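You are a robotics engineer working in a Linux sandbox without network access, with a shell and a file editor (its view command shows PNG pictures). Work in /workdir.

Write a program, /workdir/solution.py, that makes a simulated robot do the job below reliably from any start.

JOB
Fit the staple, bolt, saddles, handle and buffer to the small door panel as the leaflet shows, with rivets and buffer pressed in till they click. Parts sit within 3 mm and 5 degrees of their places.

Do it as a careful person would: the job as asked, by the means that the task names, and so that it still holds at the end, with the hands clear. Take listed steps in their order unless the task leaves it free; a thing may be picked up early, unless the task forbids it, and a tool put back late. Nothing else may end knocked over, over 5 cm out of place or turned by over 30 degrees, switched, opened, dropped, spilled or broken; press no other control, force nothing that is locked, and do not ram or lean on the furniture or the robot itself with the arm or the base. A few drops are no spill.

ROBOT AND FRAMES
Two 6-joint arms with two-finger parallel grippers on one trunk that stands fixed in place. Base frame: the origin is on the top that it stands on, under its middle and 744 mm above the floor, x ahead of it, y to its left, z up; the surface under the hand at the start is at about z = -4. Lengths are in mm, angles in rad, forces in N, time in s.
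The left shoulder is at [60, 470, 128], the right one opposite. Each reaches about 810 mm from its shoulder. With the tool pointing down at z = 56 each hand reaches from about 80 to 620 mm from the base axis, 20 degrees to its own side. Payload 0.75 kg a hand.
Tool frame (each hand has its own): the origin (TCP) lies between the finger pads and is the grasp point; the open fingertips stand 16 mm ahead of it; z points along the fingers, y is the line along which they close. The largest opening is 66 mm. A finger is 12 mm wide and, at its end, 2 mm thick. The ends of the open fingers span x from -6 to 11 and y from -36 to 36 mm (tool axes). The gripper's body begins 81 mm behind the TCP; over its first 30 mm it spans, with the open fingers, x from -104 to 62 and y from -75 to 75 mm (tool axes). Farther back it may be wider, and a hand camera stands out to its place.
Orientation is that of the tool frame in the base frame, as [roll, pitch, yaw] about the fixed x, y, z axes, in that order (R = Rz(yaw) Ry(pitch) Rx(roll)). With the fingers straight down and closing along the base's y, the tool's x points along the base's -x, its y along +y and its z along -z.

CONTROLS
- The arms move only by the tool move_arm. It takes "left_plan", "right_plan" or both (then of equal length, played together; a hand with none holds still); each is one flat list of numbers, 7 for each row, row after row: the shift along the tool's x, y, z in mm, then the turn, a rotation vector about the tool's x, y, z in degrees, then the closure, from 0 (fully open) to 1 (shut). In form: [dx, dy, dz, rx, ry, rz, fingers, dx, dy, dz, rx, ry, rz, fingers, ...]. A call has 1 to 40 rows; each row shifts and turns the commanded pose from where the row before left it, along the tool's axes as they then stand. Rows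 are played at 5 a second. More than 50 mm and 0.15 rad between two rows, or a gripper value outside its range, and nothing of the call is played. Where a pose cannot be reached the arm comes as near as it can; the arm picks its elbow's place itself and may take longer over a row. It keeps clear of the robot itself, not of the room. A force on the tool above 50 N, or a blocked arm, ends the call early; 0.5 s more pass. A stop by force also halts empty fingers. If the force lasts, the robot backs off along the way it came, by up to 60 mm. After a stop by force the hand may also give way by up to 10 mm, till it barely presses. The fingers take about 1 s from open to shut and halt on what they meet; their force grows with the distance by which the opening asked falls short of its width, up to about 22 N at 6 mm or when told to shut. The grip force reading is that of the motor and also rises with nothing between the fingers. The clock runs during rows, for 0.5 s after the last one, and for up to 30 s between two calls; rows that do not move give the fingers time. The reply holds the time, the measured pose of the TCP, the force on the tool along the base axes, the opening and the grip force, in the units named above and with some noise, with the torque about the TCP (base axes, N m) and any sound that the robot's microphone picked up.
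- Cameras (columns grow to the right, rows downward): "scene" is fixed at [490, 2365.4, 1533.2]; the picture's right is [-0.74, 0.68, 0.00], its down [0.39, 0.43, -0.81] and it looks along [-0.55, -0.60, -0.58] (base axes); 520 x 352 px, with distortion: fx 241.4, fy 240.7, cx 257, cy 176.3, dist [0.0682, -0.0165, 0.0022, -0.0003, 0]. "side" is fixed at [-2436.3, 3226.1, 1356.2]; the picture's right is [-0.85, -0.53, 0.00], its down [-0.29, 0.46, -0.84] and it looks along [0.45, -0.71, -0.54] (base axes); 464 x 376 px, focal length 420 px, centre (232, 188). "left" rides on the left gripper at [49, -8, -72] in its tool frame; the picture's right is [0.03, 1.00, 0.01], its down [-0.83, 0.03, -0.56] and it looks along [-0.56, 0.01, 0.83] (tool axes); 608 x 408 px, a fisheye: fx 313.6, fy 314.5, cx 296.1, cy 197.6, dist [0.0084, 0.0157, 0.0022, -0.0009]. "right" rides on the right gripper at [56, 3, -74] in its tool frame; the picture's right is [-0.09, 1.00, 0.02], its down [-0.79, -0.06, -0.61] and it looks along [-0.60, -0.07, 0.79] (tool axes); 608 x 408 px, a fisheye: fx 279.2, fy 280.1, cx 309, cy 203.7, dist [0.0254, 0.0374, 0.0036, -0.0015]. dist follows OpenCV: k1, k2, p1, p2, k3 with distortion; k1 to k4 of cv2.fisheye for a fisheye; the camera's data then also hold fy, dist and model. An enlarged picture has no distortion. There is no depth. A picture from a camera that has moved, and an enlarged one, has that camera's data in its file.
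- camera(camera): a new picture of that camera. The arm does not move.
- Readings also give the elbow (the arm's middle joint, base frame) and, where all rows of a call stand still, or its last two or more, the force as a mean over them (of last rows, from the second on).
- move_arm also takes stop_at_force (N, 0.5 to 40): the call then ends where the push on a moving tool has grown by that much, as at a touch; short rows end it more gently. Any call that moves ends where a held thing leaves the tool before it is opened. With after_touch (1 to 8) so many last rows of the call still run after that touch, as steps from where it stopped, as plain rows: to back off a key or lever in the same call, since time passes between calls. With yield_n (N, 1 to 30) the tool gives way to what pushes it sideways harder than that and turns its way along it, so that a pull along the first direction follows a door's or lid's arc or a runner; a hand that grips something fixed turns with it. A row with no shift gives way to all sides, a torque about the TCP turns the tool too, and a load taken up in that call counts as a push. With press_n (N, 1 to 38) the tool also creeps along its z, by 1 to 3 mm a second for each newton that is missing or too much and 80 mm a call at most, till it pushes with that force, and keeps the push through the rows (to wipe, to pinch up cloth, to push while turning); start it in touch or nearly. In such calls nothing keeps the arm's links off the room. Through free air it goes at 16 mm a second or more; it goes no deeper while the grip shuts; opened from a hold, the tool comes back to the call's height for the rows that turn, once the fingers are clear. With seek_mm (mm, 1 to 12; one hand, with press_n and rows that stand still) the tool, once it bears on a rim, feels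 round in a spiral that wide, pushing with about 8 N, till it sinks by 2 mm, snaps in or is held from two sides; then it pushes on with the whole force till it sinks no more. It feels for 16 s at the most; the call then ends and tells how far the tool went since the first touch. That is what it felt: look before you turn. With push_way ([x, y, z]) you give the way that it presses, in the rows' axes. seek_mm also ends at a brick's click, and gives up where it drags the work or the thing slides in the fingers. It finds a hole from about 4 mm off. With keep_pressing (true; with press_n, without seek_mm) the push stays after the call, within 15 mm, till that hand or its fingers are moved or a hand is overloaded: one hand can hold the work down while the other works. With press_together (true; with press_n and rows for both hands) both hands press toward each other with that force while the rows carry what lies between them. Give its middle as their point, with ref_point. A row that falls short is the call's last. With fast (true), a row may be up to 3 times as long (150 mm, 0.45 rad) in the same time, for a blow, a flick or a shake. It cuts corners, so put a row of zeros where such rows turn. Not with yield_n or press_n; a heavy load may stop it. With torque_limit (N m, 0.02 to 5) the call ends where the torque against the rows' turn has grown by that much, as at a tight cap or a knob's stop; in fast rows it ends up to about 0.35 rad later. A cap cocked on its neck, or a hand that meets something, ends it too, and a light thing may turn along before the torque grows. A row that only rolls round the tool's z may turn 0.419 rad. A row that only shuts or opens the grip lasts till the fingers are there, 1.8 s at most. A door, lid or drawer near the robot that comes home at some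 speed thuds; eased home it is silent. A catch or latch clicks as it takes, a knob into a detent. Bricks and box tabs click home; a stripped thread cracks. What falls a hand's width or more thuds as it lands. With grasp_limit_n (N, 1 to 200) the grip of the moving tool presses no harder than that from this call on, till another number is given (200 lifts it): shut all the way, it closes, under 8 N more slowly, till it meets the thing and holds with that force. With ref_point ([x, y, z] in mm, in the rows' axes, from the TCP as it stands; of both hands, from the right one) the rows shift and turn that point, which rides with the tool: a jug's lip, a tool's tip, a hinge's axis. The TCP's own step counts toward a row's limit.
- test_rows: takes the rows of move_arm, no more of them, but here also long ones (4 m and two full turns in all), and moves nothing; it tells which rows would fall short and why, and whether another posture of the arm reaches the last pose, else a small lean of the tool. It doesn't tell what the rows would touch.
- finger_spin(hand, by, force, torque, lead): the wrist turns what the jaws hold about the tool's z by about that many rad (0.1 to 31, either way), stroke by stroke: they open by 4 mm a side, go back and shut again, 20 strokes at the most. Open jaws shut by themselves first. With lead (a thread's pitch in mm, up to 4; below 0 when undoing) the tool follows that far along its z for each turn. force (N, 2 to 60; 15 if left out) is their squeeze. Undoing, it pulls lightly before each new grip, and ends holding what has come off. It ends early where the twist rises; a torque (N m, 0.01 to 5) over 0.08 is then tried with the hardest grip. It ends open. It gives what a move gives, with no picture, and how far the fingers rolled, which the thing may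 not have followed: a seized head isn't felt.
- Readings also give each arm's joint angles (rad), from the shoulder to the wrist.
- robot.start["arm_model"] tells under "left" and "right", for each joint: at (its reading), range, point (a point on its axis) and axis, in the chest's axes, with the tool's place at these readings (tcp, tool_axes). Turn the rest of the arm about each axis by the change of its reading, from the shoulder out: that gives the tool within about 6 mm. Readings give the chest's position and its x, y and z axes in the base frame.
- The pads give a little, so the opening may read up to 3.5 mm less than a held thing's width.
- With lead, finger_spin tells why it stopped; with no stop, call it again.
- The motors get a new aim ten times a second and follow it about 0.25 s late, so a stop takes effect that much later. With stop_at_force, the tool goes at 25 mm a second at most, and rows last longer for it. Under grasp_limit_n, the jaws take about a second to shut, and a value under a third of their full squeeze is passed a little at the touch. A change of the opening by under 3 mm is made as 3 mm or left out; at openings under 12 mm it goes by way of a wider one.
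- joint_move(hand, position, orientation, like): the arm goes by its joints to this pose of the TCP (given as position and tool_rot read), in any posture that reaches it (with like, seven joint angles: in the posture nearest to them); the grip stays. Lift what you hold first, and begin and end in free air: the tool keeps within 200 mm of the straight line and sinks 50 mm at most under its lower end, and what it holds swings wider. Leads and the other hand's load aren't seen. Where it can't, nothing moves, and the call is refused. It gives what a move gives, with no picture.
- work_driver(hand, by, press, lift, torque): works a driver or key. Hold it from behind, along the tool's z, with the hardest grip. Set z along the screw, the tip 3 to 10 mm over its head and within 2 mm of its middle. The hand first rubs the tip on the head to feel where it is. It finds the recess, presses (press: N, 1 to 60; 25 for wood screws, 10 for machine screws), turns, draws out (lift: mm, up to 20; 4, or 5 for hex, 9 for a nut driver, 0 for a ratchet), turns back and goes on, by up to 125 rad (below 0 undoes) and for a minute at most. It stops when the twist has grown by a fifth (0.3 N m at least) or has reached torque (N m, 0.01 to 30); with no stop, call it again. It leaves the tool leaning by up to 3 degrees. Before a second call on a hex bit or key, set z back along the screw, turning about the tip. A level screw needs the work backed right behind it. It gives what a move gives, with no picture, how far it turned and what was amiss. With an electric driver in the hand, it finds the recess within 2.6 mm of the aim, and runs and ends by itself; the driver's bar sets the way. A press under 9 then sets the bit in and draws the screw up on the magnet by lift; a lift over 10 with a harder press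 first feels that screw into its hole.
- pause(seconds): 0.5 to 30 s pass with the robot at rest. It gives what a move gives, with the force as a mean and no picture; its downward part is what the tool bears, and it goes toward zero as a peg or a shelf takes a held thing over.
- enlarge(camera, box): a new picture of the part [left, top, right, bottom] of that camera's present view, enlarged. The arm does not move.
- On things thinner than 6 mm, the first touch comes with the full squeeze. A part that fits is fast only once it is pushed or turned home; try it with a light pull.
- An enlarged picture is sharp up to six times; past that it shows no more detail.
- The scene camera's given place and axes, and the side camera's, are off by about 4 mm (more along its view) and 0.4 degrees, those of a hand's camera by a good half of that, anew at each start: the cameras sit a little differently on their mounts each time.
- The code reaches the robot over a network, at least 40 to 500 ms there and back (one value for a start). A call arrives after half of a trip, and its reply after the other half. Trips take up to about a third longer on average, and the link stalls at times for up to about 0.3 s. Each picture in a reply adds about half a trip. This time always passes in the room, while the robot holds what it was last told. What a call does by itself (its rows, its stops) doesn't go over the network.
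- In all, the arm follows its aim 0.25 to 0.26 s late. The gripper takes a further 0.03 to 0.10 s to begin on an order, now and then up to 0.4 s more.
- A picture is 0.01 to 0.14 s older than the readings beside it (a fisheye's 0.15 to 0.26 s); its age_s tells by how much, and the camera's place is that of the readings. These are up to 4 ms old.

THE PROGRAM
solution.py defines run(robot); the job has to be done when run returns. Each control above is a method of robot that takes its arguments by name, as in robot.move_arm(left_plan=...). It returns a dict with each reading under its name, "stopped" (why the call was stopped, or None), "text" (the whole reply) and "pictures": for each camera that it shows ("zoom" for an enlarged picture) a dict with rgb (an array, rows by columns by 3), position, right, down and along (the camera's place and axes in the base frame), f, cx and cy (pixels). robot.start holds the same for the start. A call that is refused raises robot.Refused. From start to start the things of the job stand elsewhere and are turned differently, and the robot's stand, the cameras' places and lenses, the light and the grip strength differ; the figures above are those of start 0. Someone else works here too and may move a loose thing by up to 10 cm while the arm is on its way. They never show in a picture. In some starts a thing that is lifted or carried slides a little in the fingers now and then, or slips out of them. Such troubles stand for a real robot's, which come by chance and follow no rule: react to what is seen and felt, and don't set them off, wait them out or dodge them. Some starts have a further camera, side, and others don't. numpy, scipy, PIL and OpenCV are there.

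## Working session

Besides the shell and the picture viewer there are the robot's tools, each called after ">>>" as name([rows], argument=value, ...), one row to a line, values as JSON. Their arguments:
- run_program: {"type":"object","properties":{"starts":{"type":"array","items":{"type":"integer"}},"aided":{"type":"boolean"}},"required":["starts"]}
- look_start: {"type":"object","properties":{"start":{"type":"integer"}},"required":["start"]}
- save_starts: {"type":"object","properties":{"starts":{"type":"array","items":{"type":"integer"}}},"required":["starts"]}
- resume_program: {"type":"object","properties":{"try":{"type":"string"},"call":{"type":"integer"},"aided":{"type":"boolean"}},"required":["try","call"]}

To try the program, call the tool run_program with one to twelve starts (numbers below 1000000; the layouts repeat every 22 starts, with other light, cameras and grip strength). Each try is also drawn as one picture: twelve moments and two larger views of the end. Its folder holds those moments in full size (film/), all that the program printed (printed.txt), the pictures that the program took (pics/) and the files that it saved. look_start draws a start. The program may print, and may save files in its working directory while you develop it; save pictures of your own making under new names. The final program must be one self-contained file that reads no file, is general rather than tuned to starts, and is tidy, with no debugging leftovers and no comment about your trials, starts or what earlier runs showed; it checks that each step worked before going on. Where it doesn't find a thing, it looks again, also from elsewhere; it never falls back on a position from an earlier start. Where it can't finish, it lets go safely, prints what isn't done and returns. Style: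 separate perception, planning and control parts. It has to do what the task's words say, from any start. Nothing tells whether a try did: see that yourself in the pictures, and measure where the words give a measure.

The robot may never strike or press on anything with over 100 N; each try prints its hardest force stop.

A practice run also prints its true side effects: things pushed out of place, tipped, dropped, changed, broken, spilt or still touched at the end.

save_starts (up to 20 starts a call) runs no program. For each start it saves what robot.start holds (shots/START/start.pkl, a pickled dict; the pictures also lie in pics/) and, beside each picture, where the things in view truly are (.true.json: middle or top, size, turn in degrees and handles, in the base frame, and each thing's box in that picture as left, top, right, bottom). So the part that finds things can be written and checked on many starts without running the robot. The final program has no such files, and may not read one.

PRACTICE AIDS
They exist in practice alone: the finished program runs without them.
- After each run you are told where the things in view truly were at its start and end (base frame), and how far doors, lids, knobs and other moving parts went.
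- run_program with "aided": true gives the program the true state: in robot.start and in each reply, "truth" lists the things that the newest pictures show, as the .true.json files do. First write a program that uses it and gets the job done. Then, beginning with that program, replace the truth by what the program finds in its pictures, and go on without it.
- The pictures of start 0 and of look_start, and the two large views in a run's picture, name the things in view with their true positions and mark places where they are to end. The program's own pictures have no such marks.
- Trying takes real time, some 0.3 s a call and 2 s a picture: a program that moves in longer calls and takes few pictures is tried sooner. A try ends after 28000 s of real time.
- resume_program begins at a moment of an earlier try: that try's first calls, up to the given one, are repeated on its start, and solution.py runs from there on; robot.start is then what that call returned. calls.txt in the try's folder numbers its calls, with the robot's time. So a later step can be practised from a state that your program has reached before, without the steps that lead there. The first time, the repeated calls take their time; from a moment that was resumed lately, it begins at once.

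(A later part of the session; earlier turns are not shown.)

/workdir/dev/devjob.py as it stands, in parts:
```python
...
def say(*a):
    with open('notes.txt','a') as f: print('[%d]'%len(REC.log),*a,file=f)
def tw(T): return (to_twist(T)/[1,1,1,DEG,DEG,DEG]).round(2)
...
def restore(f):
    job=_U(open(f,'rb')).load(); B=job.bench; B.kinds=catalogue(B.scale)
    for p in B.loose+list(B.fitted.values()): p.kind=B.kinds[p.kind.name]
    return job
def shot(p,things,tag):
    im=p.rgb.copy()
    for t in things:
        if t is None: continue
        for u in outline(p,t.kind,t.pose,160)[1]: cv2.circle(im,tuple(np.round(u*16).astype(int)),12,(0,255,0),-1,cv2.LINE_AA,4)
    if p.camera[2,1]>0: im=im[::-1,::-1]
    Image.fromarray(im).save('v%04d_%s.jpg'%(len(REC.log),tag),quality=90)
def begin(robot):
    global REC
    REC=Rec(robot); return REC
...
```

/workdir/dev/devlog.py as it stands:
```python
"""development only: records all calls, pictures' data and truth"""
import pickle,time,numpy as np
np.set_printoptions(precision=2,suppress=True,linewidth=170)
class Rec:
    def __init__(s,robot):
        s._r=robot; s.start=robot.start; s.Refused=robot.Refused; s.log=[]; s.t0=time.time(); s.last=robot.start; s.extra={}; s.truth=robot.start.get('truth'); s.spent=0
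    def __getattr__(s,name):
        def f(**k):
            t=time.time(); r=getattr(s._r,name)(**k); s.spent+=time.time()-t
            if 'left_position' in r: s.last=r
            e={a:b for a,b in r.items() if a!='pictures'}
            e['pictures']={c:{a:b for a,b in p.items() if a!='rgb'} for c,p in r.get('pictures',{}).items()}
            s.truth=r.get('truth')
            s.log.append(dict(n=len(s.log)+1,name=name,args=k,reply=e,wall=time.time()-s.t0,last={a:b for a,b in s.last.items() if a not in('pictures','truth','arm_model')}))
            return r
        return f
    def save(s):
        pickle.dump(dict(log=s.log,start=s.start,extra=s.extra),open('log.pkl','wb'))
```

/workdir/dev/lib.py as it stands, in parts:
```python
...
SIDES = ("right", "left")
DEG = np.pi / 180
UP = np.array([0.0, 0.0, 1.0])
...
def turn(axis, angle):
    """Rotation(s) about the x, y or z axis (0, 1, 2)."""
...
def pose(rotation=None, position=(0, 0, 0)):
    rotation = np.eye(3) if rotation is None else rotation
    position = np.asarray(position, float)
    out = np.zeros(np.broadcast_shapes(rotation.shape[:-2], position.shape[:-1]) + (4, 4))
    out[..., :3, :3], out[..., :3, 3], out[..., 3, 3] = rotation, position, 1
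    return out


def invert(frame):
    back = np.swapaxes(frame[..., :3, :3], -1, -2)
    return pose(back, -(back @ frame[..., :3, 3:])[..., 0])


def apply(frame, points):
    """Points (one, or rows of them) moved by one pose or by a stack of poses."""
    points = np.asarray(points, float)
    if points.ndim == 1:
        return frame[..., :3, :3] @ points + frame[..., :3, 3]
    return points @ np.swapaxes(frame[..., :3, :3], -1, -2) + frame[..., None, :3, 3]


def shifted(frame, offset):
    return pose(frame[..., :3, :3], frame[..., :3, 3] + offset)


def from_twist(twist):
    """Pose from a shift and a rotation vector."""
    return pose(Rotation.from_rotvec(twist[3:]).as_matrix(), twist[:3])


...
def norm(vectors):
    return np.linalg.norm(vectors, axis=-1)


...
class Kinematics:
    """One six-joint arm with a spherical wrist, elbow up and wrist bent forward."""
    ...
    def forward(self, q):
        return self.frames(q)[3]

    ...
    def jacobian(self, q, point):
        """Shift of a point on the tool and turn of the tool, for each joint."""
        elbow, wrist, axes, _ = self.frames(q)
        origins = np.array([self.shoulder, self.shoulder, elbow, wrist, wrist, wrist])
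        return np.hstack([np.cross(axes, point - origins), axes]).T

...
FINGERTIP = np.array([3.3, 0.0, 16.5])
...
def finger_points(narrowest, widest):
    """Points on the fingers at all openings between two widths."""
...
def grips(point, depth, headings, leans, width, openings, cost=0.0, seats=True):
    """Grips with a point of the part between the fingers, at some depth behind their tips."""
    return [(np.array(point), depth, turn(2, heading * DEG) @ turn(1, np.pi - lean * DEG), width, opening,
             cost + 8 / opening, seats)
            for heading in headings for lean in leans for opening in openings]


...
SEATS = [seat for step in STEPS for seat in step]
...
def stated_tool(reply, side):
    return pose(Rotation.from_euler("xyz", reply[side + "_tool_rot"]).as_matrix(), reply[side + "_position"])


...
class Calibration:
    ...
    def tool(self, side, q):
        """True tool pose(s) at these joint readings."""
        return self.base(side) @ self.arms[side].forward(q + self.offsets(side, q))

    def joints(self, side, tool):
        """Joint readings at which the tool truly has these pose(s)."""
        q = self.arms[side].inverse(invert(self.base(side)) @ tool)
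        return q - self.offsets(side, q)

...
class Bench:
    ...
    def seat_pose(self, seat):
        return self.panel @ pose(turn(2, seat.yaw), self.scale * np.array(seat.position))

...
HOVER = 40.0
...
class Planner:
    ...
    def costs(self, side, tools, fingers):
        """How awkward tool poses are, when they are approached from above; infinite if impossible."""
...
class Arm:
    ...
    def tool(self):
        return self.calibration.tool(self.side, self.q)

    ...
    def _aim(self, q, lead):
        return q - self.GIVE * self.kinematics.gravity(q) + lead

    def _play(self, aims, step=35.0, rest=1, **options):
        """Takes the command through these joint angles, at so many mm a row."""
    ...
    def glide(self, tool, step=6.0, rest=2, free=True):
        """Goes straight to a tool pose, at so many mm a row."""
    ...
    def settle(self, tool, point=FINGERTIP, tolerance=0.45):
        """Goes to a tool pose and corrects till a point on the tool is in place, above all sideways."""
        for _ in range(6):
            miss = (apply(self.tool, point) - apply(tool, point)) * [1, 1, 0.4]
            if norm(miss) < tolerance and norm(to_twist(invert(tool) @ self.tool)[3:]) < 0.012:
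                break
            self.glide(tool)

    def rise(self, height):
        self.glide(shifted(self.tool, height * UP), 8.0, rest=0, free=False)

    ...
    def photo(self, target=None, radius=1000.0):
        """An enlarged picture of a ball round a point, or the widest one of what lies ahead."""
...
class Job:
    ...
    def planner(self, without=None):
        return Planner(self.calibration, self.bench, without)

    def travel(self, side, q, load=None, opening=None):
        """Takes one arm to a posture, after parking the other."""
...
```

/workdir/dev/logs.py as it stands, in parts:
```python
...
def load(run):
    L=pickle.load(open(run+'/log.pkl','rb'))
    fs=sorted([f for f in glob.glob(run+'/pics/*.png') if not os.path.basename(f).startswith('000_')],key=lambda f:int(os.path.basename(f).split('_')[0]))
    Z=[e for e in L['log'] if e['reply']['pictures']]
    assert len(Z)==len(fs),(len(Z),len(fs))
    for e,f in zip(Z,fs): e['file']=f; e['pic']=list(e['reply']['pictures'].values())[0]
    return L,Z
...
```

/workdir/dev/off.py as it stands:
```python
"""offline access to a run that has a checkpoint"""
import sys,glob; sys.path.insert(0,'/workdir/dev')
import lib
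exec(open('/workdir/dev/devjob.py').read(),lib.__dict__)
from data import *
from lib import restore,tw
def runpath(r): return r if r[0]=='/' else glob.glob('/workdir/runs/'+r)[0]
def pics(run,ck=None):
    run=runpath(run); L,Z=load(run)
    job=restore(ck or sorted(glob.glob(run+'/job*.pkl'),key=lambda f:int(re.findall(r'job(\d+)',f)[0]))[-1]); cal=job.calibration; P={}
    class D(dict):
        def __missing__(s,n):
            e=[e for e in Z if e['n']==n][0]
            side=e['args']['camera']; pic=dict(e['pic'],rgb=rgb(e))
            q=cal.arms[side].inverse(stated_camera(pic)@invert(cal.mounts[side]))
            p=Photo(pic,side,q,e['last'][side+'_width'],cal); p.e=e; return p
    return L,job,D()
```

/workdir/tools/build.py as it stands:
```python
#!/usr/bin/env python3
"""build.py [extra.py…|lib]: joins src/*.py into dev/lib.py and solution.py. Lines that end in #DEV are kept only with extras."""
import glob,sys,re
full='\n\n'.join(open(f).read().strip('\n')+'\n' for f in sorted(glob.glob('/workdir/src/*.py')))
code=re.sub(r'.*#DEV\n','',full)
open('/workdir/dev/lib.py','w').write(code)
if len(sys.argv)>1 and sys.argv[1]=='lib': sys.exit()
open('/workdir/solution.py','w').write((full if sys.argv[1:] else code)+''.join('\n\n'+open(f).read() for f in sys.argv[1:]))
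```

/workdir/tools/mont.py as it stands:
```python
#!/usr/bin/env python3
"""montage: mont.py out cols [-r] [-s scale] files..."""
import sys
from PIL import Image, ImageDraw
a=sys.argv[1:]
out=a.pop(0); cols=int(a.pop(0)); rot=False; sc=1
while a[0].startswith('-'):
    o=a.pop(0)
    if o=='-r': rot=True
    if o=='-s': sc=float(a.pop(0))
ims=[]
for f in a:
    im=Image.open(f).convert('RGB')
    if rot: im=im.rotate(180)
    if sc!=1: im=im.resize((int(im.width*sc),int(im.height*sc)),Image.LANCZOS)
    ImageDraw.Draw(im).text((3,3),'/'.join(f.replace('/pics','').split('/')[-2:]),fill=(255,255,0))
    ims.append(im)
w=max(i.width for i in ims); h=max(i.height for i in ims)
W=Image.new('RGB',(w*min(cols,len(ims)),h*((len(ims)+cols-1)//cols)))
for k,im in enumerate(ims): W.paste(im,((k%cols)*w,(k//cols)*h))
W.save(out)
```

View /tmp/m.png

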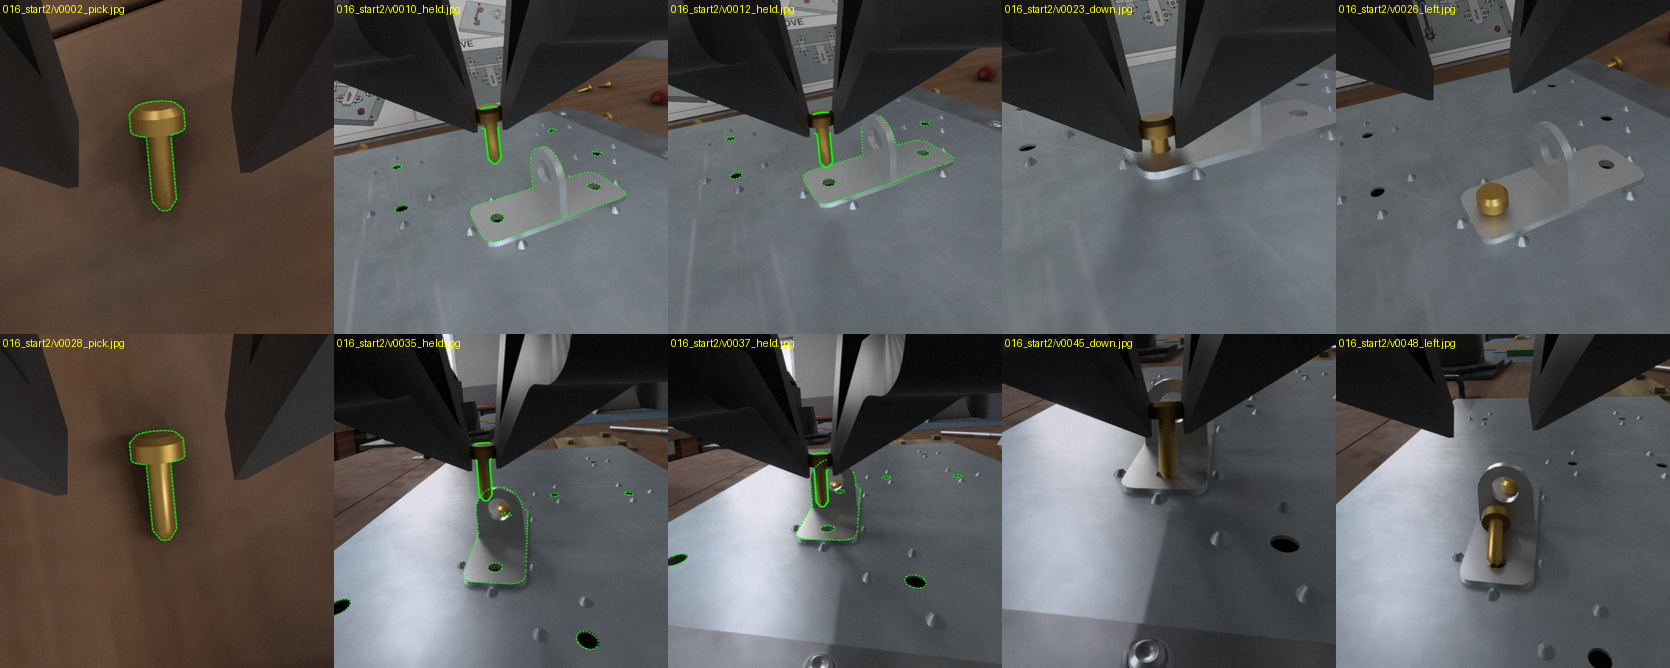

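```bash
cd /workdir && cat > dev/x_ctl3.py <<'E'
def run(robot):
    robot=begin(robot)
    try:
        job=restore('/workdir/runs/015_start2/job19.pkl'); B=job.bench; kind=B.kinds['rivet']; pl=job.planner(); rng=np.random.default_rng(1)
        for n in range(8):
            side=SIDES[n//4]; seat=[s for s in SEATS if s.name=='rivet'][n]
            tools=shifted(B.seat_pose(seat),45*UP)@kind.symmetries@kind.grips[1].tool
            c=pl.costs(side,tools,finger_points(11,20)); tool=tools[rng.choice(np.nonzero(c<c.min()+2)[0])]
            arm=job.travel(side,job.calibration.joints(side,shifted(tool,20*UP)))
            goal,above=job.calibration.joints(side,np.array([tool,shifted(tool,3*UP)])); say(side,goal)
            way=np.where(goal>=above,1,-1); lead=arm.lag[(way>0).astype(int),range(6)]
            for k in range(5):
                arm._play([arm._aim(above,lead-way*(2*arm.FRICTION+.002)),arm._aim(goal,lead)],step=(6,35)[n%2],rest=2)
                say('  it',apply(arm.tool,FINGERTIP)-apply(tool,FINGERTIP),1000*(arm.q-goal))
                if k<3: lead=lead+(goal-arm.q)
            for k in range(3):
                arm._play([arm._aim(job.calibration.joints(side,shifted(arm.tool,-3*UP)),arm.lead)],step=(6,2)[n//2%2],rest=2)
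                say('  down',apply(arm.tool,FINGERTIP)-apply(tool,FINGERTIP))
    finally: robot.save()
E
python3 tools/build.py dev/devjob.py dev/x_ctl3.py
```

```text
(no output)
```

>>> resume_program(try="015_start2", call=95)

```text
start 2: the program ran to its end; ended at 346 s after 73 calls; force stops 0; side effects: none; picture: runs/017_start2/film.png
truly, at the start (base frame, mm): wide-footed staple middle [261.0, -213.0, 4.0], turned -6.0 degrees; heavy hasp bolt middle [513.0, 385.0, -3.0], turned 126.0 degrees; bolt saddle middle [140.0, -362.0, -2.0], turned -101.0 degrees; bolt saddle middle [78.0, -145.0, -2.0], turned -140.0 degrees; pull handle middle [124.0, 228.0, 9.0], turned -92.0 degrees; brass rivet middle [456.0, -153.0, -5.0], turned -88.0 degrees; brass rivet middle [136.0, -286.0, -5.0], turned -173.0 degrees; brass rivet middle [408.0, -212.0, -5.0], turned 32.0 degrees; brass rivet middle [528.0, -280.0, -5.0], turned 28.0 degrees; brass rivet middle [446.0, 17.0, -5.0], turned 126.0 degrees; brass rivet middle [199.0, -416.0, -5.0], turned 176.0 degrees; brass rivet middle [359.0, -259.0, -5.0], turned -11.0 degrees; brass rivet middle [534.0, -320.0, -5.0], turned 31.0 degrees; rubber buffer middle [425.0, -302.0, 0.0], turned -69.0 degrees; hinge carton middle [174.0, 723.0, 1.0], turned 173.0 degrees
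truly, at the end (base frame, mm): wide-footed staple middle [279.0, -83.0, 32.0], turned 93.0 degrees; heavy hasp bolt middle [513.0, 385.0, -3.0], turned 126.0 degrees; bolt saddle middle [140.0, -362.0, -2.0], turned -101.0 degrees; bolt saddle middle [78.0, -145.0, -2.0], turned -140.0 degrees; pull handle middle [124.0, 228.0, 9.0], turned -92.0 degrees; brass rivet middle [456.0, -153.0, -5.0], turned -88.0 degrees; brass rivet middle [136.0, -286.0, -5.0], turned -173.0 degrees; brass rivet middle [408.0, -212.0, -5.0], turned 32.0 degrees; brass rivet middle [528.0, -280.0, -5.0], turned 28.0 degrees; brass rivet middle [199.0, -416.0, -5.0], turned 176.0 degrees; brass rivet middle [359.0, -259.0, -5.0], turned -11.0 degrees; brass rivet middle [534.0, -320.0, -5.0], turned 31.0 degrees; rubber buffer middle [425.0, -302.0, 0.0], turned -69.0 degrees; small door panel middle [292.0, -27.0, 10.0], turned -87.0 degrees; door leaflet middle [581.0, 22.0, 133.0], turned -86.0 degrees
```

```bash
cd /workdir && cat runs/017_start2/notes.txt
```

```text
[1] right [ 1.21  0.15  2.08 -0.85  0.4   1.23]
[2]   it [ 1.09 -1.26  0.7 ] [-3.31 -3.38  2.33  0.64 -0.27 -1.61]
[3]   it [-0.52 -0.4  -0.42] [  3.61   0.26   2.23 -14.54   3.7   19.44]
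[4]   it [-0.3   0.58  0.32] [ -1.82  -0.31  -2.48  18.04  -2.27 -21.44]
[5]   it [ 0.4  -0.45  0.41] [ -0.18  -1.79   2.88 -11.63  -1.28   9.53]
[6]   it [ 0.4  -0.52 -0.53] [  1.33   1.45   0.32 -10.16   4.17  11.18]
[7]   down [ 0.6  -0.55 -2.96]
[8]   down [ 0.57 -0.05 -6.59]
[9]   down [ 0.33  0.07 -9.7 ]
[10] right [ 1.15  0.04  2.23 -0.88  0.34  1.23]
[11]   it [0.74 0.17 1.06] [  1.23  -0.93  -0.76 -14.2    3.2   19.31]
[12]   it [-0.82 -0.44 -0.65] [  1.79  -0.78   4.6  -12.92  -2.45   7.06]
[13]   it [ 1.05 -1.01  0.37] [ -6.77  -2.29  -0.77  25.53  -2.33 -24.24]
[14]   it [ 0.27 -0.02 -1.19] [ 0.85  4.57 -3.57  5.23  5.5  -5.13]
[15]   it [1.11 0.75 1.16] [-0.92  1.03 -6.56 11.07  5.16 -9.22]
[16]   down [ 0.87  0.74 -2.68]
[17]   down [ 0.83  0.85 -5.3 ]
[18]   down [ 0.92  0.41 -8.25]
[19] right [ 0.76  0.51  1.5   0.77  1.03 -1.52]
[20]   it [1.24 0.72 2.65] [-1.88 -1.82 -3.9   3.95  1.58 -1.21]
[21]   it [-1.12  0.86 -0.19] [ 2.11  0.84  0.06  2.26  0.04 -4.01]
[22]   it [ 0.36 -0.07  0.8 ] [-1.02  0.99 -4.62 -1.64  5.56  3.08]
[23]   it [ 0.04 -0.89 -1.54] [-0.18 -0.44  4.86 -1.72 -4.47  1.54]
[24]   it [-0.89 -0.98 -1.73] [ 0.05 -0.95  7.4   1.34 -3.64 -4.35]
[25]   down [-0.68 -0.57 -3.74]
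[26]   down [ 0.04  0.14 -5.94]
[27]   down [ 0.16  0.25 -9.25]
[28] right [ 0.83  0.81  0.96  0.61  1.71 -1.96]
[29]   it [ 0.56 -0.4   1.13] [ 0.41  1.45 -8.15 -4.35  7.3   2.01]
[30]   it [-1.92 -1.26 -4.83] [ 0.53  0.15 18.19  0.88 -9.61 -2.03]
[31]   it [-0.68 -0.67 -0.44] [ 0.37 -0.98  3.71 -0.68  0.5   1.41]
[32]   it [0.7  1.03 2.36] [ 0.41 -0.89 -7.52  0.11  2.28 -1.97]
[33]   it [1.48 0.28 3.05] [ -1.1    1.21 -13.7   -1.17   9.25  -1.  ]
[34]   down [ 1.99  0.92 -0.05]
[35]   down [ 2.42  1.26 -2.55]
[36]   down [ 2.75  1.68 -4.37]
[38] left [ 1.04  0.78  1.02  0.4   0.76 -0.7 ]
[39]   it [ 0.01 -0.43  2.55] [ 1.76 -6.26  5.47 -2.97 -8.09  4.64]
[40]   it [ 0.07 -0.27 -0.17] [-1.4   0.7   1.05  8.58 -1.86 -7.02]
[41]   it [ 1.44  1.07 -1.53] [-0.89  0.25  3.18 -7.02 -3.72  3.27]
[42]   it [-1.66 -0.47 -0.29] [ 1.16 -0.62  3.04  7.22 -0.91 -8.96]
[43]   it [-1.54 -0.55 -1.  ] [ 0.67  3.16 -2.98  6.05  5.04 -5.63]
[44]   down [-1.26 -0.84 -1.22]
[45]   down [-0.91 -1.14 -4.22]
[46]   down [-1.29 -0.72 -9.54]
[47] left [ 1.15  0.68  1.21  0.18  0.58 -0.32]
[48]   it [1.38 1.48 1.66] [-3.44 -7.75 11.32  6.7  -9.27 -9.09]
[49]   it [-0.79  1.04 -3.99] [ 1.22  4.38  1.4  -5.63  3.19  3.98]
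[50]   it [-1.16 -0.9  -1.67] [ 1.55  4.04 -1.86  3.67 -0.67  1.79]
[51]   it [ 0.54 -0.56 -1.59] [-0.1   4.27 -1.99 -0.54 -2.9  -2.1 ]
[52]   it [ 2.4  -0.59 -0.85] [-3.16  4.38 -2.84  3.34 -5.74 -7.46]
[53]   down [ 3.01 -1.12 -0.33]
[54]   down [ 3.21 -0.91 -2.23]
[55]   down [ 3.93 -1.21 -3.82]
[56] left [ 0.73  0.52  1.48  0.71  1.19 -1.78]
[57]   it [ 1.33 -0.03 -1.31] [ -0.47  -0.76   4.68  -0.05 -11.07  -2.83]
[58]   it [ 0.46 -0.    0.44] [-0.41  0.53 -2.87 -1.44  2.1  -0.1 ]
[59]   it [-0.12  0.16 -0.74] [-0.55  0.46  2.57  2.17 -1.88 -1.64]
[60]   it [-1.33  0.09 -0.12] [ 0.97  1.12 -0.73  0.3   5.3   0.27]
[61]   it [-1.21  0.38 -0.43] [0.38 0.41 1.6  0.93 3.23 0.18]
[62]   down [-0.63 -0.24 -1.94]
[63]   down [-0.99  0.04 -5.56]
[64]   down [-1.02  0.02 -9.38]
[65] left [ 0.96  0.22  1.98  0.86  0.7  -1.54]
[66]   it [ 0.06  0.08 -3.19] [ 0.94  5.83  2.97  4.44 -6.88 -4.33]
[67]   it [ 0.86  0.83 -1.01] [-4.45  3.14 -0.62  2.23  4.77 -9.3 ]
[68]   it [0.74 0.15 0.26] [-0.99 -1.1   0.92  0.8  -2.42  4.51]
[69]   it [-0.67  0.22  0.1 ] [-0.38 -0.18  0.34  1.43  3.45  1.19]
[70]   it [-0.55 -0.68  0.2 ] [ 0.69  1.91 -3.2   0.18  4.05 -1.81]
[71]   down [-0.54 -0.51 -2.3 ]
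[72]   down [-0.32 -0.78 -4.44]
[73]   down [-0.93  0.31 -7.57]
```

```bash
cd /workdir && cat dev/x_ctl2.py; head -70 runs/010_start1/printed.txt | cut -c1-170; cd dev; python3 -c "
from off import *
for f in ('014_start2/job76','016_start2/job48'):
    j=restore('/workdir/runs/'+f+'.pkl')
    for a in j.arms.values(): print(a.lag.mean(0)*1000, np.diff(a.lag,axis=0)[0]*500)
L,Z=load('/workdir/runs/017_start2'); print(L['log'][4]['reply']['text']); print(L['log'][4]['args'])
"
```

```text
import sys; sys.path.insert(0,'/workdir/dev')
from devlog import *
FRICTION = np.array([2.5,12,7,2.7,4,4.5])*1e-3
GIVE = np.array([2,1.9,1.7,9,6,9])*1e-3
def run(robot):
    robot=Rec(robot); cal=Calibration(robot.start); side='right'; a=Arm(robot,side,cal); K=a.kinematics
    try:
        for s in SIDES:
            T=pose(turn(1,np.pi),[290,-cal.arms[s].sign*440,220])
            r=robot.joint_move(hand=s,position=list(T[:3,3]),orientation=list(Rotation.from_matrix(T[:3,:3]).as_euler('xyz')),like=list(np.insert(cal.arms[s].inverse(T),2,0)))
            if s==side: a.note(r); a.command=K.inverse(T)
        for size,n in ((.04,10),(.15,5),(.4,2),(.9,1),(2,1),(5,1),(1,5)):
            T=pose(turn(1,np.pi-20*DEG),[400,-300,160]); a.play([K.inverse(T)],rest=1)
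            T=shifted(T,[0,0,-25]); a.play([K.inverse(T)],rest=2,step=5)
            for i in range(12):
                path=[]
                for j in range(n): T=shifted(T,[0,0,-size]); path.append(K.inverse(T))
                a.play(path,rest=2); p=a.photo(T[:3,3],5)
                robot.log[-1]['ctl']=(size,n,a.command.copy(),a.q.copy(),p.q)
        for box in ([300,200,400,204],[300,200,320,220],[0,200,608,210],[100,0,500,400]):
            t=time.time()
            try: print(box,robot.enlarge(camera=side,box=box)['pictures']['zoom']['rgb'].shape,time.time()-t)
            except robot.Refused as e: print(e)
    finally: robot.save()
[300, 200, 400, 204] (608, 608, 3) 1.3308367729187012
[300, 200, 320, 220] (608, 608, 3) 1.0888850688934326
[0, 200, 608, 210] (608, 608, 3) 1.1419641971588135
[100, 0, 500, 400] (608, 608, 3) 1.0690300464630127
[-0.95  0.38  0.53  0.36  0.24 -2.29] [ 2.92  9.34  3.94  2.59 -0.07  5.8 ]
[-0.17  2.46 -1.53  1.7  -0.47 -0.54] [1.59 9.02 7.28 2.38 2.13 3.98]
[ 0.53  0.58 -4.38 -3.38 -0.02  2.45] [ 1.38 10.89  5.92 -1.85  2.5  -2.57]
[-0.99  2.09  0.59  2.02 -0.97 -1.19] [2.42 9.39 9.4  2.7  1.63 3.33]Traceback (most recent call last):
  File "<string>", line 6, in <module>
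    L,Z=load('/workdir/runs/017_start2'); print(L['log'][4]['reply']['text']); print(L['log'][4]['args'])
        ~~~~^^^^^^^^^^^^^^^^^^^^^^^^^^^^
  File "/workdir/dev/logs.py", line 7, in load
    assert len(Z)==len(fs),(len(Z),len(fs))
           ^^^^^^^^^^^^^^^
AssertionError: (0, 1)
```

```bash
cd /workdir/dev; ls ../runs/017_start2/pics ../runs/016_start2/pics | head -30 | tr '\n' ' '; cat > /tmp/a.py <<'E'
import sys; sys.path.insert(0,'/workdir/dev')
from off import *
L=pickle.load(open('/workdir/runs/010_start1/log.pkl','rb')); K=Kinematics(L['start'],'right')
E=[e['ctl'] for e in L['log'] if 'ctl' in e]
for b in range(7):
    e=E[12*b:12*b+12]; print(e[0][:2])
    d=np.array([K.forward(x[4])[:3,3]-K.forward(x[2])[:3,3] for x in e]); print(d.T)
L=pickle.load(open('/workdir/runs/017_start2/log.pkl','rb')); print(L['log'][4]['reply']['text']); print(L['log'][4]['args']);print(L['log'][5]['args'])
E
python3 /tmp/a.py
```

```text
../runs/016_start2/pics: 121_zoom.json 121_zoom.png 124_zoom.json 124_zoom.png 133_zoom.json 133_zoom.png 135_zoom.json 135_zoom.png 148_zoom.json 148_zoom.png 151_zoom.json 151_zoom.png 154_zoom.json 154_zoom.png 162_zoom.json 162_zoom.png 164_zoom.json 164_zoom.png 173_zoom.json 173_zoom.png 176_zoom.json 176_zoom.png  ../runs/017_start2/pics: 122_zoom.json 122_zoom.png (0.04, 10)
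[[-1.36 -1.36 -1.36 -1.36 -1.36 -1.36 -1.37 -1.47 -1.47 -1.47 -1.47 -1.47]
 [-0.34 -0.34 -0.34 -0.34 -0.34 -0.34 -0.34 -0.34 -0.34 -0.34 -0.34 -0.35]
 [-0.37  0.03  0.43  0.83  1.22  1.62  2.02  2.32  2.72  3.12  3.52  3.91]]
(0.15, 5)
[[-1.39 -1.39 -1.42 -1.43 -2.34 -2.18 -2.94 -3.06 -4.04 -3.68 -3.68 -3.68]
 [-0.29 -0.29 -0.54 -0.54 -0.94 -0.94 -1.48 -0.39 -1.   -0.76 -0.78 -1.12]
 [ 3.43  4.18  3.29  4.03  3.42  4.25  3.21  4.08  2.91  3.55  4.31  4.05]]
(0.4, 2)
[[-3.92 -4.12 -3.93 -3.51 -3.62 -3.58 -3.58 -3.99 -3.56 -3.2  -3.2  -3.89]
 [-0.64 -0.59 -0.47 -0.32 -0.47 -0.5  -0.5  -0.69 -0.15 -0.05 -0.05 -0.34]
 [ 4.44  4.44  4.73  4.36  4.44  4.1   4.9   3.54  3.58  4.17  4.97  3.88]]
(0.9, 1)
[[-3.   -3.1  -3.51 -3.51 -3.39 -3.39 -3.29 -3.48 -3.67 -3.58 -3.4  -3.8 ]
 [-0.16 -0.13 -0.24 -0.23 -0.25 -0.25 -0.   -0.37 -0.36 -0.29 -0.37 -0.26]
 [ 4.17  4.66  4.25  5.15  4.78  5.68  4.98  5.3   5.11  4.8   5.17  5.07]]
(2, 1)
[[-3.64 -3.81 -3.49 -3.78 -3.89 -3.77 -3.97 -3.07 -3.61 -3.82 -3.62 -4.  ]
 [-0.39 -0.66 -0.46 -0.57 -0.49 -0.5  -0.39 -0.05 -0.27 -0.68 -0.4  -0.33]
 [ 4.62  5.05  5.58  5.1   5.19  5.01  5.01  5.11  4.66  5.24  4.64  4.57]]
(5, 1)
[[-4.52 -4.49 -4.06 -4.55 -4.58 -3.8  -3.87 -3.79 -3.85 -3.35 -2.87 -3.  ]
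 [-0.26 -0.3   0.1  -0.27 -0.37 -0.08 -0.06 -0.66 -0.51 -0.47  0.08  0.01]
 [ 4.75  4.69  4.53  4.69  5.    5.17  4.72  4.28  4.94  4.43  5.51  4.97]]
(1, 5)
[[-3.   -3.32 -2.52 -2.8  -3.32 -2.99 -3.26 -2.8  -2.87 -2.75 -2.24 -2.49]
 [-0.62 -0.64 -0.17  0.17 -0.64 -0.28 -0.48 -0.35 -0.07 -0.    0.11 -0.22]
 [ 5.37  5.84  5.94  6.37  5.93  6.27  7.23  7.26  7.51  7.74  7.96  8.28]]
t: 202.2
left_position: [301.1, 389.5, 231.7]
left_tool_rot: [3.138, 0.4, 1.567]
left_contact_force: [2.8, 0.2, 1.5]
left_mean force: [2.18, -0.22, 0.82]
left_ft_torque: [0.02, -0.05, 0.0]
left_width: 66.0
left_grasp_force: 0.1
left_joint angles: [0.012, -0.391, 0.0, 2.004, 0.4, 1.525, -1.58]
left_elbow: [0.9, 471.0, 428.0]
right_position: [276.2, -66.2, 79.1]
right_tool_rot: [3.1, 0.698, -2.473]
right_contact_force: [1.2, -0.7, 1.0]
right_mean force: [0.31, -0.12, 1.14]
right_ft_torque: [0.02, 0.02, 0.01]
right_width: 18.9
right_grasp_force: 0.2
right_joint angles: [1.208, 0.148, 0.0, 2.082, -0.857, 0.4, 1.241]
right_elbow: [97.0, -374.1, 415.9]
right joints allow a turn about the tool's z of: [1.745, -4.189]
chest position: [0.2, 0.1, 128.1]
chest axes: [[1.0, 0.0, 0.0], [0.0, 1.0, 0.0], [0.0, 0.0, 1.0]]
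{'right_plan': [-3.7, 1.2, -3.1, -0.12, -0.48, 0.07, 0.715, -3.8, 1.1, -3.2, -0.11, -0.48, 0.08, 0.715, -3.7, 1.1, -3.2, -0.12, -0.48, 0.08, 0.715, -3.7, 1.2, -3.1, -0.12, -0.47, 0.08, 0.715, 3.8, -1.3, 3.1, 0.18, 0.42, -0.04, 0.715, 3.9, -1.3, 3.2, 0.19, 0.43, -0.04, 0.715, 3.8, -1.3, 3.2, 0.18, 0.43, -0.04, 0.715, 3.8, -1.4, 3.1, 0.18, 0.44, -0.04, 0.715, 0.0, 0.0, 0.0, 0.0, 0.0, 0.0, 0.715, 0.0, 0.0, 0.0, 0.0, 0.0, 0.0, 0.715]}
{'right_plan': [-3.8, 1.3, -3.2, -0.18, -0.44, 0.04, 0.715, -3.8, 1.3, -3.1, -0.18, -0.43, 0.04, 0.715, -3.8, 1.3, -3.2, -0.18, -0.43, 0.04, 0.715, -3.8, 1.3, -3.3, -0.19, -0.42, 0.04, 0.715, 3.8, -1.3, 3.2, 0.18, 0.42, -0.04, 0.715, 3.8, -1.3, 3.2, 0.19, 0.43, -0.04, 0.715, 3.9, -1.3, 3.1, 0.18, 0.43, -0.04, 0.715, 3.8, -1.3, 3.1, 0.18, 0.44, -0.04, 0.715, 0.0, 0.0, 0.0, 0.0, 0.0, 0.0, 0.715, 0.0, 0.0, 0.0, 0.0, 0.0, 0.0, 0.715]}
```

```bash
cd /workdir/dev; cat > /tmp/a.py <<'E'
import sys; sys.path.insert(0,'/workdir/dev')
from off import *
L=pickle.load(open('/workdir/runs/017_start2/log.pkl','rb'))['log']
H={'none':lambda r:r,'0.1deg':lambda r:np.round(r,1),'1mrad':lambda r:np.round(r*DEG,3)/DEG}
for name,h in list(H.items())+[('absrpy',None),('abspos',None),('both',None),('endboth',None)]:
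    o=[]
    for n in (6,15,24,33,43,52,61,70):
        side=list(L[n-1]['args'])[0][:-5]; rows=np.reshape(L[n-1]['args'][side+'_plan'],(-1,7))
        A=stated_tool(L[n-2]['reply'],side); C=A.copy()
        def rr(C): return Rotation.from_euler('xyz',np.round(Rotation.from_matrix(C[:3,:3]).as_euler('xyz'),3)).as_matrix()
        for r in rows:
            C=C@from_twist(np.append(r[:3],(h or H['none'])(r[3:6])*DEG))
            if name in('absrpy','both'): C[:3,:3]=rr(C)
            if name in('abspos','both'): C[:3,3]=np.round(C[:3,3],1)
        o.append(tw(invert(C)@stated_tool(L[n-1]['reply'],side)))
    print(name,np.sqrt((np.array(o)**2).mean(0)))
    if name=='none': print(np.array(o))
E
python3 /tmp/a.py
```

```text
none [0.91 0.72 0.68 0.14 0.15 0.17]
[[ 0.57 -0.08  0.76  0.25  0.17  0.09]
 [-2.22  0.14 -1.12 -0.12 -0.24  0.26]
 [-0.08  0.91  0.29 -0.14 -0.1  -0.19]
 [ 0.31  0.43 -1.09 -0.17  0.   -0.  ]
 [ 0.35  0.2   0.62  0.12  0.18 -0.13]
 [-0.69  1.74 -0.23 -0.06 -0.23 -0.01]
 [ 0.4  -0.04  0.05 -0.07 -0.   -0.09]
 [-0.7   0.3   0.4   0.02 -0.    0.32]]
0.1deg [0.91 0.73 0.68 0.14 0.15 0.17]
1mrad [0.91 0.73 0.68 0.14 0.15 0.17]
absrpy [0.91 0.72 0.68 0.14 0.15 0.17]
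abspos [0.93 0.73 0.66 0.14 0.15 0.17]
both [0.93 0.72 0.66 0.14 0.15 0.17]
endboth [0.91 0.72 0.68 0.14 0.15 0.17]
```

```bash
cd /workdir && cat > dev/x_ctl4.py <<'E'
def run(robot):
    robot=begin(robot)
    try:
        job=restore('/workdir/runs/015_start2/job19.pkl'); side='right'; cal=job.calibration
        goal=np.array([0.76,0.46,1.5,0.77,1.03,-1.52]); tool=cal.tool(side,goal)
        arm=job.travel(side,goal); J=lambda h: cal.joints(side,shifted(tool,h*UP))
        way=np.where(goal>=J(3),1,-1); lead=way*arm.FRICTION; A=arm._aim
        back=A(J(4),-lead-way*.003)
        def rep(tag,aims,n=8,**k):
            o=[];qq=[]
            for i in range(n):
                arm._play(aims,**k); o.append(apply(arm.tool,FINGERTIP)-apply(tool,FINGERTIP)); qq.append(1000*(arm.q-goal))
            say(tag,np.mean(o,0),np.std(o,0),np.std(qq,0)); say(np.array(o).T)
        rep('fast',[back]*4+[A(goal,lead)],step=35,rest=2)
        rep('rest',[],rest=2)
        rep('5mm',[back]*4+[A(goal,lead)],step=5,rest=2)
        rep('5mm long rest',[back]*4+[A(goal,lead)],step=5,rest=10)
        rep('taper',[back]*4+[A(J(h),lead-way*.0007*h) for h in (3,2,1.4,.8,.4,0)],step=5,rest=2)
        rep('1.2mm',[back]*2+[A(goal,lead)],step=1.2,rest=2)
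        rep('dither',[back]+[A(goal,lead*a*(-1)**i) for i,a in enumerate(np.linspace(1.8,.5,14)) for _ in (0,1)]+[A(goal,0)],step=35,rest=2)
    finally: robot.save()
E
python3 tools/build.py dev/devjob.py dev/x_ctl4.py
```

```text
(no output)
```

>>> resume_program(try="015_start2", call=95)

```text
start 2: the program ran to its end; ended at 467 s after 65 calls; force stops 0; side effects: none; picture: runs/018_start2/film.png
truly, at the start (base frame, mm): wide-footed staple middle [261.0, -213.0, 4.0], turned -6.0 degrees; heavy hasp bolt middle [513.0, 385.0, -3.0], turned 126.0 degrees; bolt saddle middle [140.0, -362.0, -2.0], turned -101.0 degrees; bolt saddle middle [78.0, -145.0, -2.0], turned -140.0 degrees; pull handle middle [124.0, 228.0, 9.0], turned -92.0 degrees; brass rivet middle [456.0, -153.0, -5.0], turned -88.0 degrees; brass rivet middle [136.0, -286.0, -5.0], turned -173.0 degrees; brass rivet middle [408.0, -212.0, -5.0], turned 32.0 degrees; brass rivet middle [528.0, -280.0, -5.0], turned 28.0 degrees; brass rivet middle [446.0, 17.0, -5.0], turned 126.0 degrees; brass rivet middle [199.0, -416.0, -5.0], turned 176.0 degrees; brass rivet middle [359.0, -259.0, -5.0], turned -11.0 degrees; brass rivet middle [534.0, -320.0, -5.0], turned 31.0 degrees; rubber buffer middle [425.0, -302.0, 0.0], turned -69.0 degrees; hinge carton middle [174.0, 723.0, 1.0], turned 173.0 degrees
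truly, at the end (base frame, mm): wide-footed staple middle [279.0, -83.0, 32.0], turned 93.0 degrees; heavy hasp bolt middle [513.0, 385.0, -3.0], turned 126.0 degrees; bolt saddle middle [78.0, -145.0, -2.0], turned -140.0 degrees; pull handle middle [124.0, 228.0, 9.0], turned -92.0 degrees; brass rivet middle [446.0, 17.0, -5.0], turned 126.0 degrees; small door panel middle [292.0, -27.0, 10.0], turned -87.0 degrees; door leaflet middle [581.0, 22.0, 133.0], turned -86.0 degrees; hinge carton middle [174.0, 723.0, 1.0], turned 173.0 degrees
```

```bash
cd /workdir && cat runs/018_start2/notes.txt
```

```text
[9] fast [-0.33  0.98  0.59] [0.54 0.44 1.02] [1.25 1.27 3.33 2.99 3.39 4.02]
[9] [[-0.78 -0.18 -0.34 -0.25 -0.79 -0.87 -0.35  0.93]
 [ 1.46  1.31  0.76  0.46  0.61  1.66  1.13  0.43]
 [-0.13  1.64  0.87  1.06  0.24 -0.33 -0.95  2.35]]
[17] rest [0.93 0.43 2.33] [0.   0.   0.04] [0.   0.05 0.06 0.05 0.09 0.1 ]
[17] [[0.93 0.93 0.93 0.93 0.93 0.93 0.93 0.93]
 [0.43 0.43 0.43 0.43 0.43 0.43 0.43 0.43]
 [2.35 2.35 2.35 2.35 2.35 2.35 2.25 2.25]]
[25] 5mm [-0.47  0.29  0.78] [0.46 0.42 0.7 ] [0.66 0.71 1.24 1.52 1.92 1.67]
[25] [[-0.03 -0.02 -0.79 -1.08 -0.91  0.28 -0.6  -0.59]
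 [ 1.18  0.56  0.26  0.36 -0.28 -0.06 -0.03  0.37]
 [ 1.78  0.77  1.17  0.77 -0.77  0.34  0.97  1.18]]
[33] 5mm long rest [0.03 0.14 0.8 ] [0.3  0.35 0.24] [0.82 1.51 3.11 2.47 3.09 3.06]
[33] [[ 0.53 -0.3   0.13 -0.35  0.27 -0.08 -0.23  0.27]
 [ 0.27  0.48  0.57 -0.01 -0.43  0.43 -0.33  0.14]
 [ 0.76  0.77  0.97  0.78  0.36  0.65  0.86  1.25]]
[41] taper [-0.26  0.33  0.79] [0.39 0.33 0.85] [0.7  1.27 1.95 1.07 2.65 1.89]
[41] [[ 0.38 -0.34  0.02 -0.37 -0.92 -0.13 -0.06 -0.69]
 [-0.46  0.45  0.55  0.63  0.35  0.13  0.53  0.45]
 [-0.67  1.46  0.76 -0.26  1.67  0.44  1.05  1.87]]
[57] 1.2mm [-0.33  0.15  0.45] [0.46 0.31 0.36] [1.05 1.64 3.12 3.83 2.22 3.36]
[57] [[-0.03  0.16 -0.74 -0.53 -0.13  0.23 -1.21 -0.41]
 [-0.09  0.16  0.85 -0.19  0.13  0.17  0.32 -0.15]
 [ 0.23  0.46  1.16 -0.18  0.34  0.37  0.7   0.55]]
[65] dither [-0.03 -0.05  0.45] [0.4  0.65 0.8 ] [0.93 1.74 2.92 2.82 3.09 4.08]
[65] [[-0.65  0.03 -0.16 -0.24  0.43  0.62 -0.41  0.1 ]
 [ 0.59 -0.5  -0.49  0.36  1.07 -0.78 -0.79  0.12]
 [ 0.89  1.73  0.33  0.56  1.08  0.13 -1.17  0.04]]
```

```bash
cd /workdir && cat > dev/x_press.py <<'E'
def run(robot):
    robot=begin(robot)
    try:
        job=restore('/workdir/runs/016_start2/job26.pkl'); side='right'; cal=job.calibration; B=job.bench; pl=job.planner()
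        top=apply(B.seat_pose(SEATS[1]),4.8*B.scale*UP)
        R=turn(2,np.arange(0,360,15)*DEG)@turn(1,np.pi); tools=pose(R,top-R@FINGERTIP)
        c=pl.costs(side,tools,finger_points(0,0)); tool=tools[c.argmin()]; say(c)
        arm=job.travel(side,cal.joints(side,shifted(tool,HOVER*UP)),opening=0)
        arm.settle(shifted(tool,6*UP),tolerance=.8); W=job.arms['left']
        shot(arm.photo(top,20),[],'a'); shot(W.photo(top,20),[],'w')
        q=cal.joints(side,tool); tq=-arm.kinematics.jacobian(q,top)[2]/1000
        arm.glide(tool,2.,free=False); lead=np.sign(tq)*arm.FRICTION*(abs(tq)>.02)
        for F in range(2,42,4):
            arm._play([arm._aim(q,lead+arm.GIVE*tq*F)],2.,rest=3)
            say(F,apply(arm.tool,FINGERTIP)-top,arm.reply['right_mean force'],[k for k in arm.reply if k not in robot.log[0]['reply']],[l for l in arm.reply['text'].split('\n') if not l.startswith(('left','right','chest','t:'))])
        shot(arm.photo(top,20),[],'a'); shot(W.photo(top,20),[],'w')
        arm._play([arm._aim(q,lead)],6.); arm.rise(12)
        shot(arm.photo(top,20),[],'a'); shot(W.photo(top,20),[],'w')
        say([t for t in robot.truth if 'centre' in t and norm(np.subtract(t['centre'],top))<20])
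    finally: robot.save()
E
python3 tools/build.py dev/devjob.py dev/x_press.py
```

```text
(no output)
```

>>> resume_program(try="016_start2", call=121, aided=true)

```text
start 2: the program ran to its end; ended at 268 s after 22 calls; force stops 0; side effects: none; picture: runs/019_start2/film.png
truly, at the start (base frame, mm): wide-footed staple middle [261.0, -213.0, 4.0], turned -6.0 degrees; heavy hasp bolt middle [513.0, 385.0, -3.0], turned 126.0 degrees; bolt saddle middle [140.0, -362.0, -2.0], turned -101.0 degrees; bolt saddle middle [78.0, -145.0, -2.0], turned -140.0 degrees; pull handle middle [124.0, 228.0, 9.0], turned -92.0 degrees; brass rivet middle [456.0, -153.0, -5.0], turned -88.0 degrees; brass rivet middle [136.0, -286.0, -5.0], turned -173.0 degrees; brass rivet middle [408.0, -212.0, -5.0], turned 32.0 degrees; brass rivet middle [528.0, -280.0, -5.0], turned 28.0 degrees; brass rivet middle [446.0, 17.0, -5.0], turned 126.0 degrees; brass rivet middle [199.0, -416.0, -5.0], turned 176.0 degrees; brass rivet middle [359.0, -259.0, -5.0], turned -11.0 degrees; brass rivet middle [534.0, -320.0, -5.0], turned 31.0 degrees; rubber buffer middle [425.0, -302.0, 0.0], turned -69.0 degrees; hinge carton middle [174.0, 723.0, 1.0], turned 173.0 degrees
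truly, at the end (base frame, mm): wide-footed staple middle [279.0, -83.0, 32.0], turned 93.0 degrees; heavy hasp bolt middle [513.0, 385.0, -3.0], turned 126.0 degrees; bolt saddle middle [140.0, -362.0, -2.0], turned -101.0 degrees; bolt saddle middle [78.0, -145.0, -2.0], turned -140.0 degrees; pull handle middle [124.0, 228.0, 9.0], turned -92.0 degrees; brass rivet middle [408.0, -212.0, -5.0], turned 32.0 degrees; brass rivet middle [199.0, -416.0, -5.0], turned 176.0 degrees; brass rivet middle [278.0, -60.0, 16.0], turned 170.0 degrees; small door panel middle [292.0, -27.0, 10.0], turned -87.0 degrees; door leaflet middle [581.0, 22.0, 133.0], turned -86.0 degrees; hinge carton middle [174.0, 723.0, 1.0], turned 173.0 degrees
```

```bash
cd /workdir && cat runs/019_start2/notes.txt | cut -c1-300; python3 tools/mont.py /tmp/m.png 3 -s 0.7 runs/019_start2/v*_a.jpg runs/019_start2/v*_w.jpg
```

```text
[0] [0.04 0.04 0.04 0.04 0.04 0.04 0.04 0.04 0.04 0.04 0.04 0.04 0.04 0.04 0.09 0.48  inf  inf 0.42 0.08 0.04 0.04 0.04 0.04]
[1]    settle [ 1.95 -1.32 33.96] [ 0.12  0.29 -0.05]
[2]    settle [1.76 0.54 1.84] [0.24 0.02 0.22]
[3]    settle [ 0.66 -0.16  0.92] [-0.1  -0.01  0.33]
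[7] 2 [0.37 0.02 0.72] [1.07, 1.18, 5.59] [] []
[8] 6 [ 0.27 -0.08  0.62] [0.47, 0.64, 5.8] [] []
[9] 10 [ 0.04 -0.48 -0.08] [-0.06, -0.5, 9.4] ['heard'] ['heard: snap']
[10] 14 [ 0.04 -0.48 -0.08] [-0.42, -0.86, 11.64] [] []
[11] 18 [ 0.04 -0.48 -0.08] [0.35, 0.42, 14.31] [] []
[12] 22 [ 0.04 -0.48 -0.08] [0.3, 0.83, 17.58] [] []
[13] 26 [-0.06 -0.48 -0.08] [-0.41, -0.18, 17.01] [] []
[14] 30 [-0.06 -0.48 -0.08] [-0.41, 0.52, 19.88] [] []
[15] 34 [ 0.02 -0.58 -0.09] [-0.67, -0.17, 23.2] [] []
[16] 38 [ 0.02 -0.58 -0.09] [-0.52, -0.28, 22.82] [] []
[22] [{'name': 'brass rivet', 'centre': [278.0, -60.0, 16.0], 'size': [10.0, 10.0, 20.0], 'yaw': 170.0, 'tilt': 0, 'foot_top_z': [6.0, 26.0]}]
```

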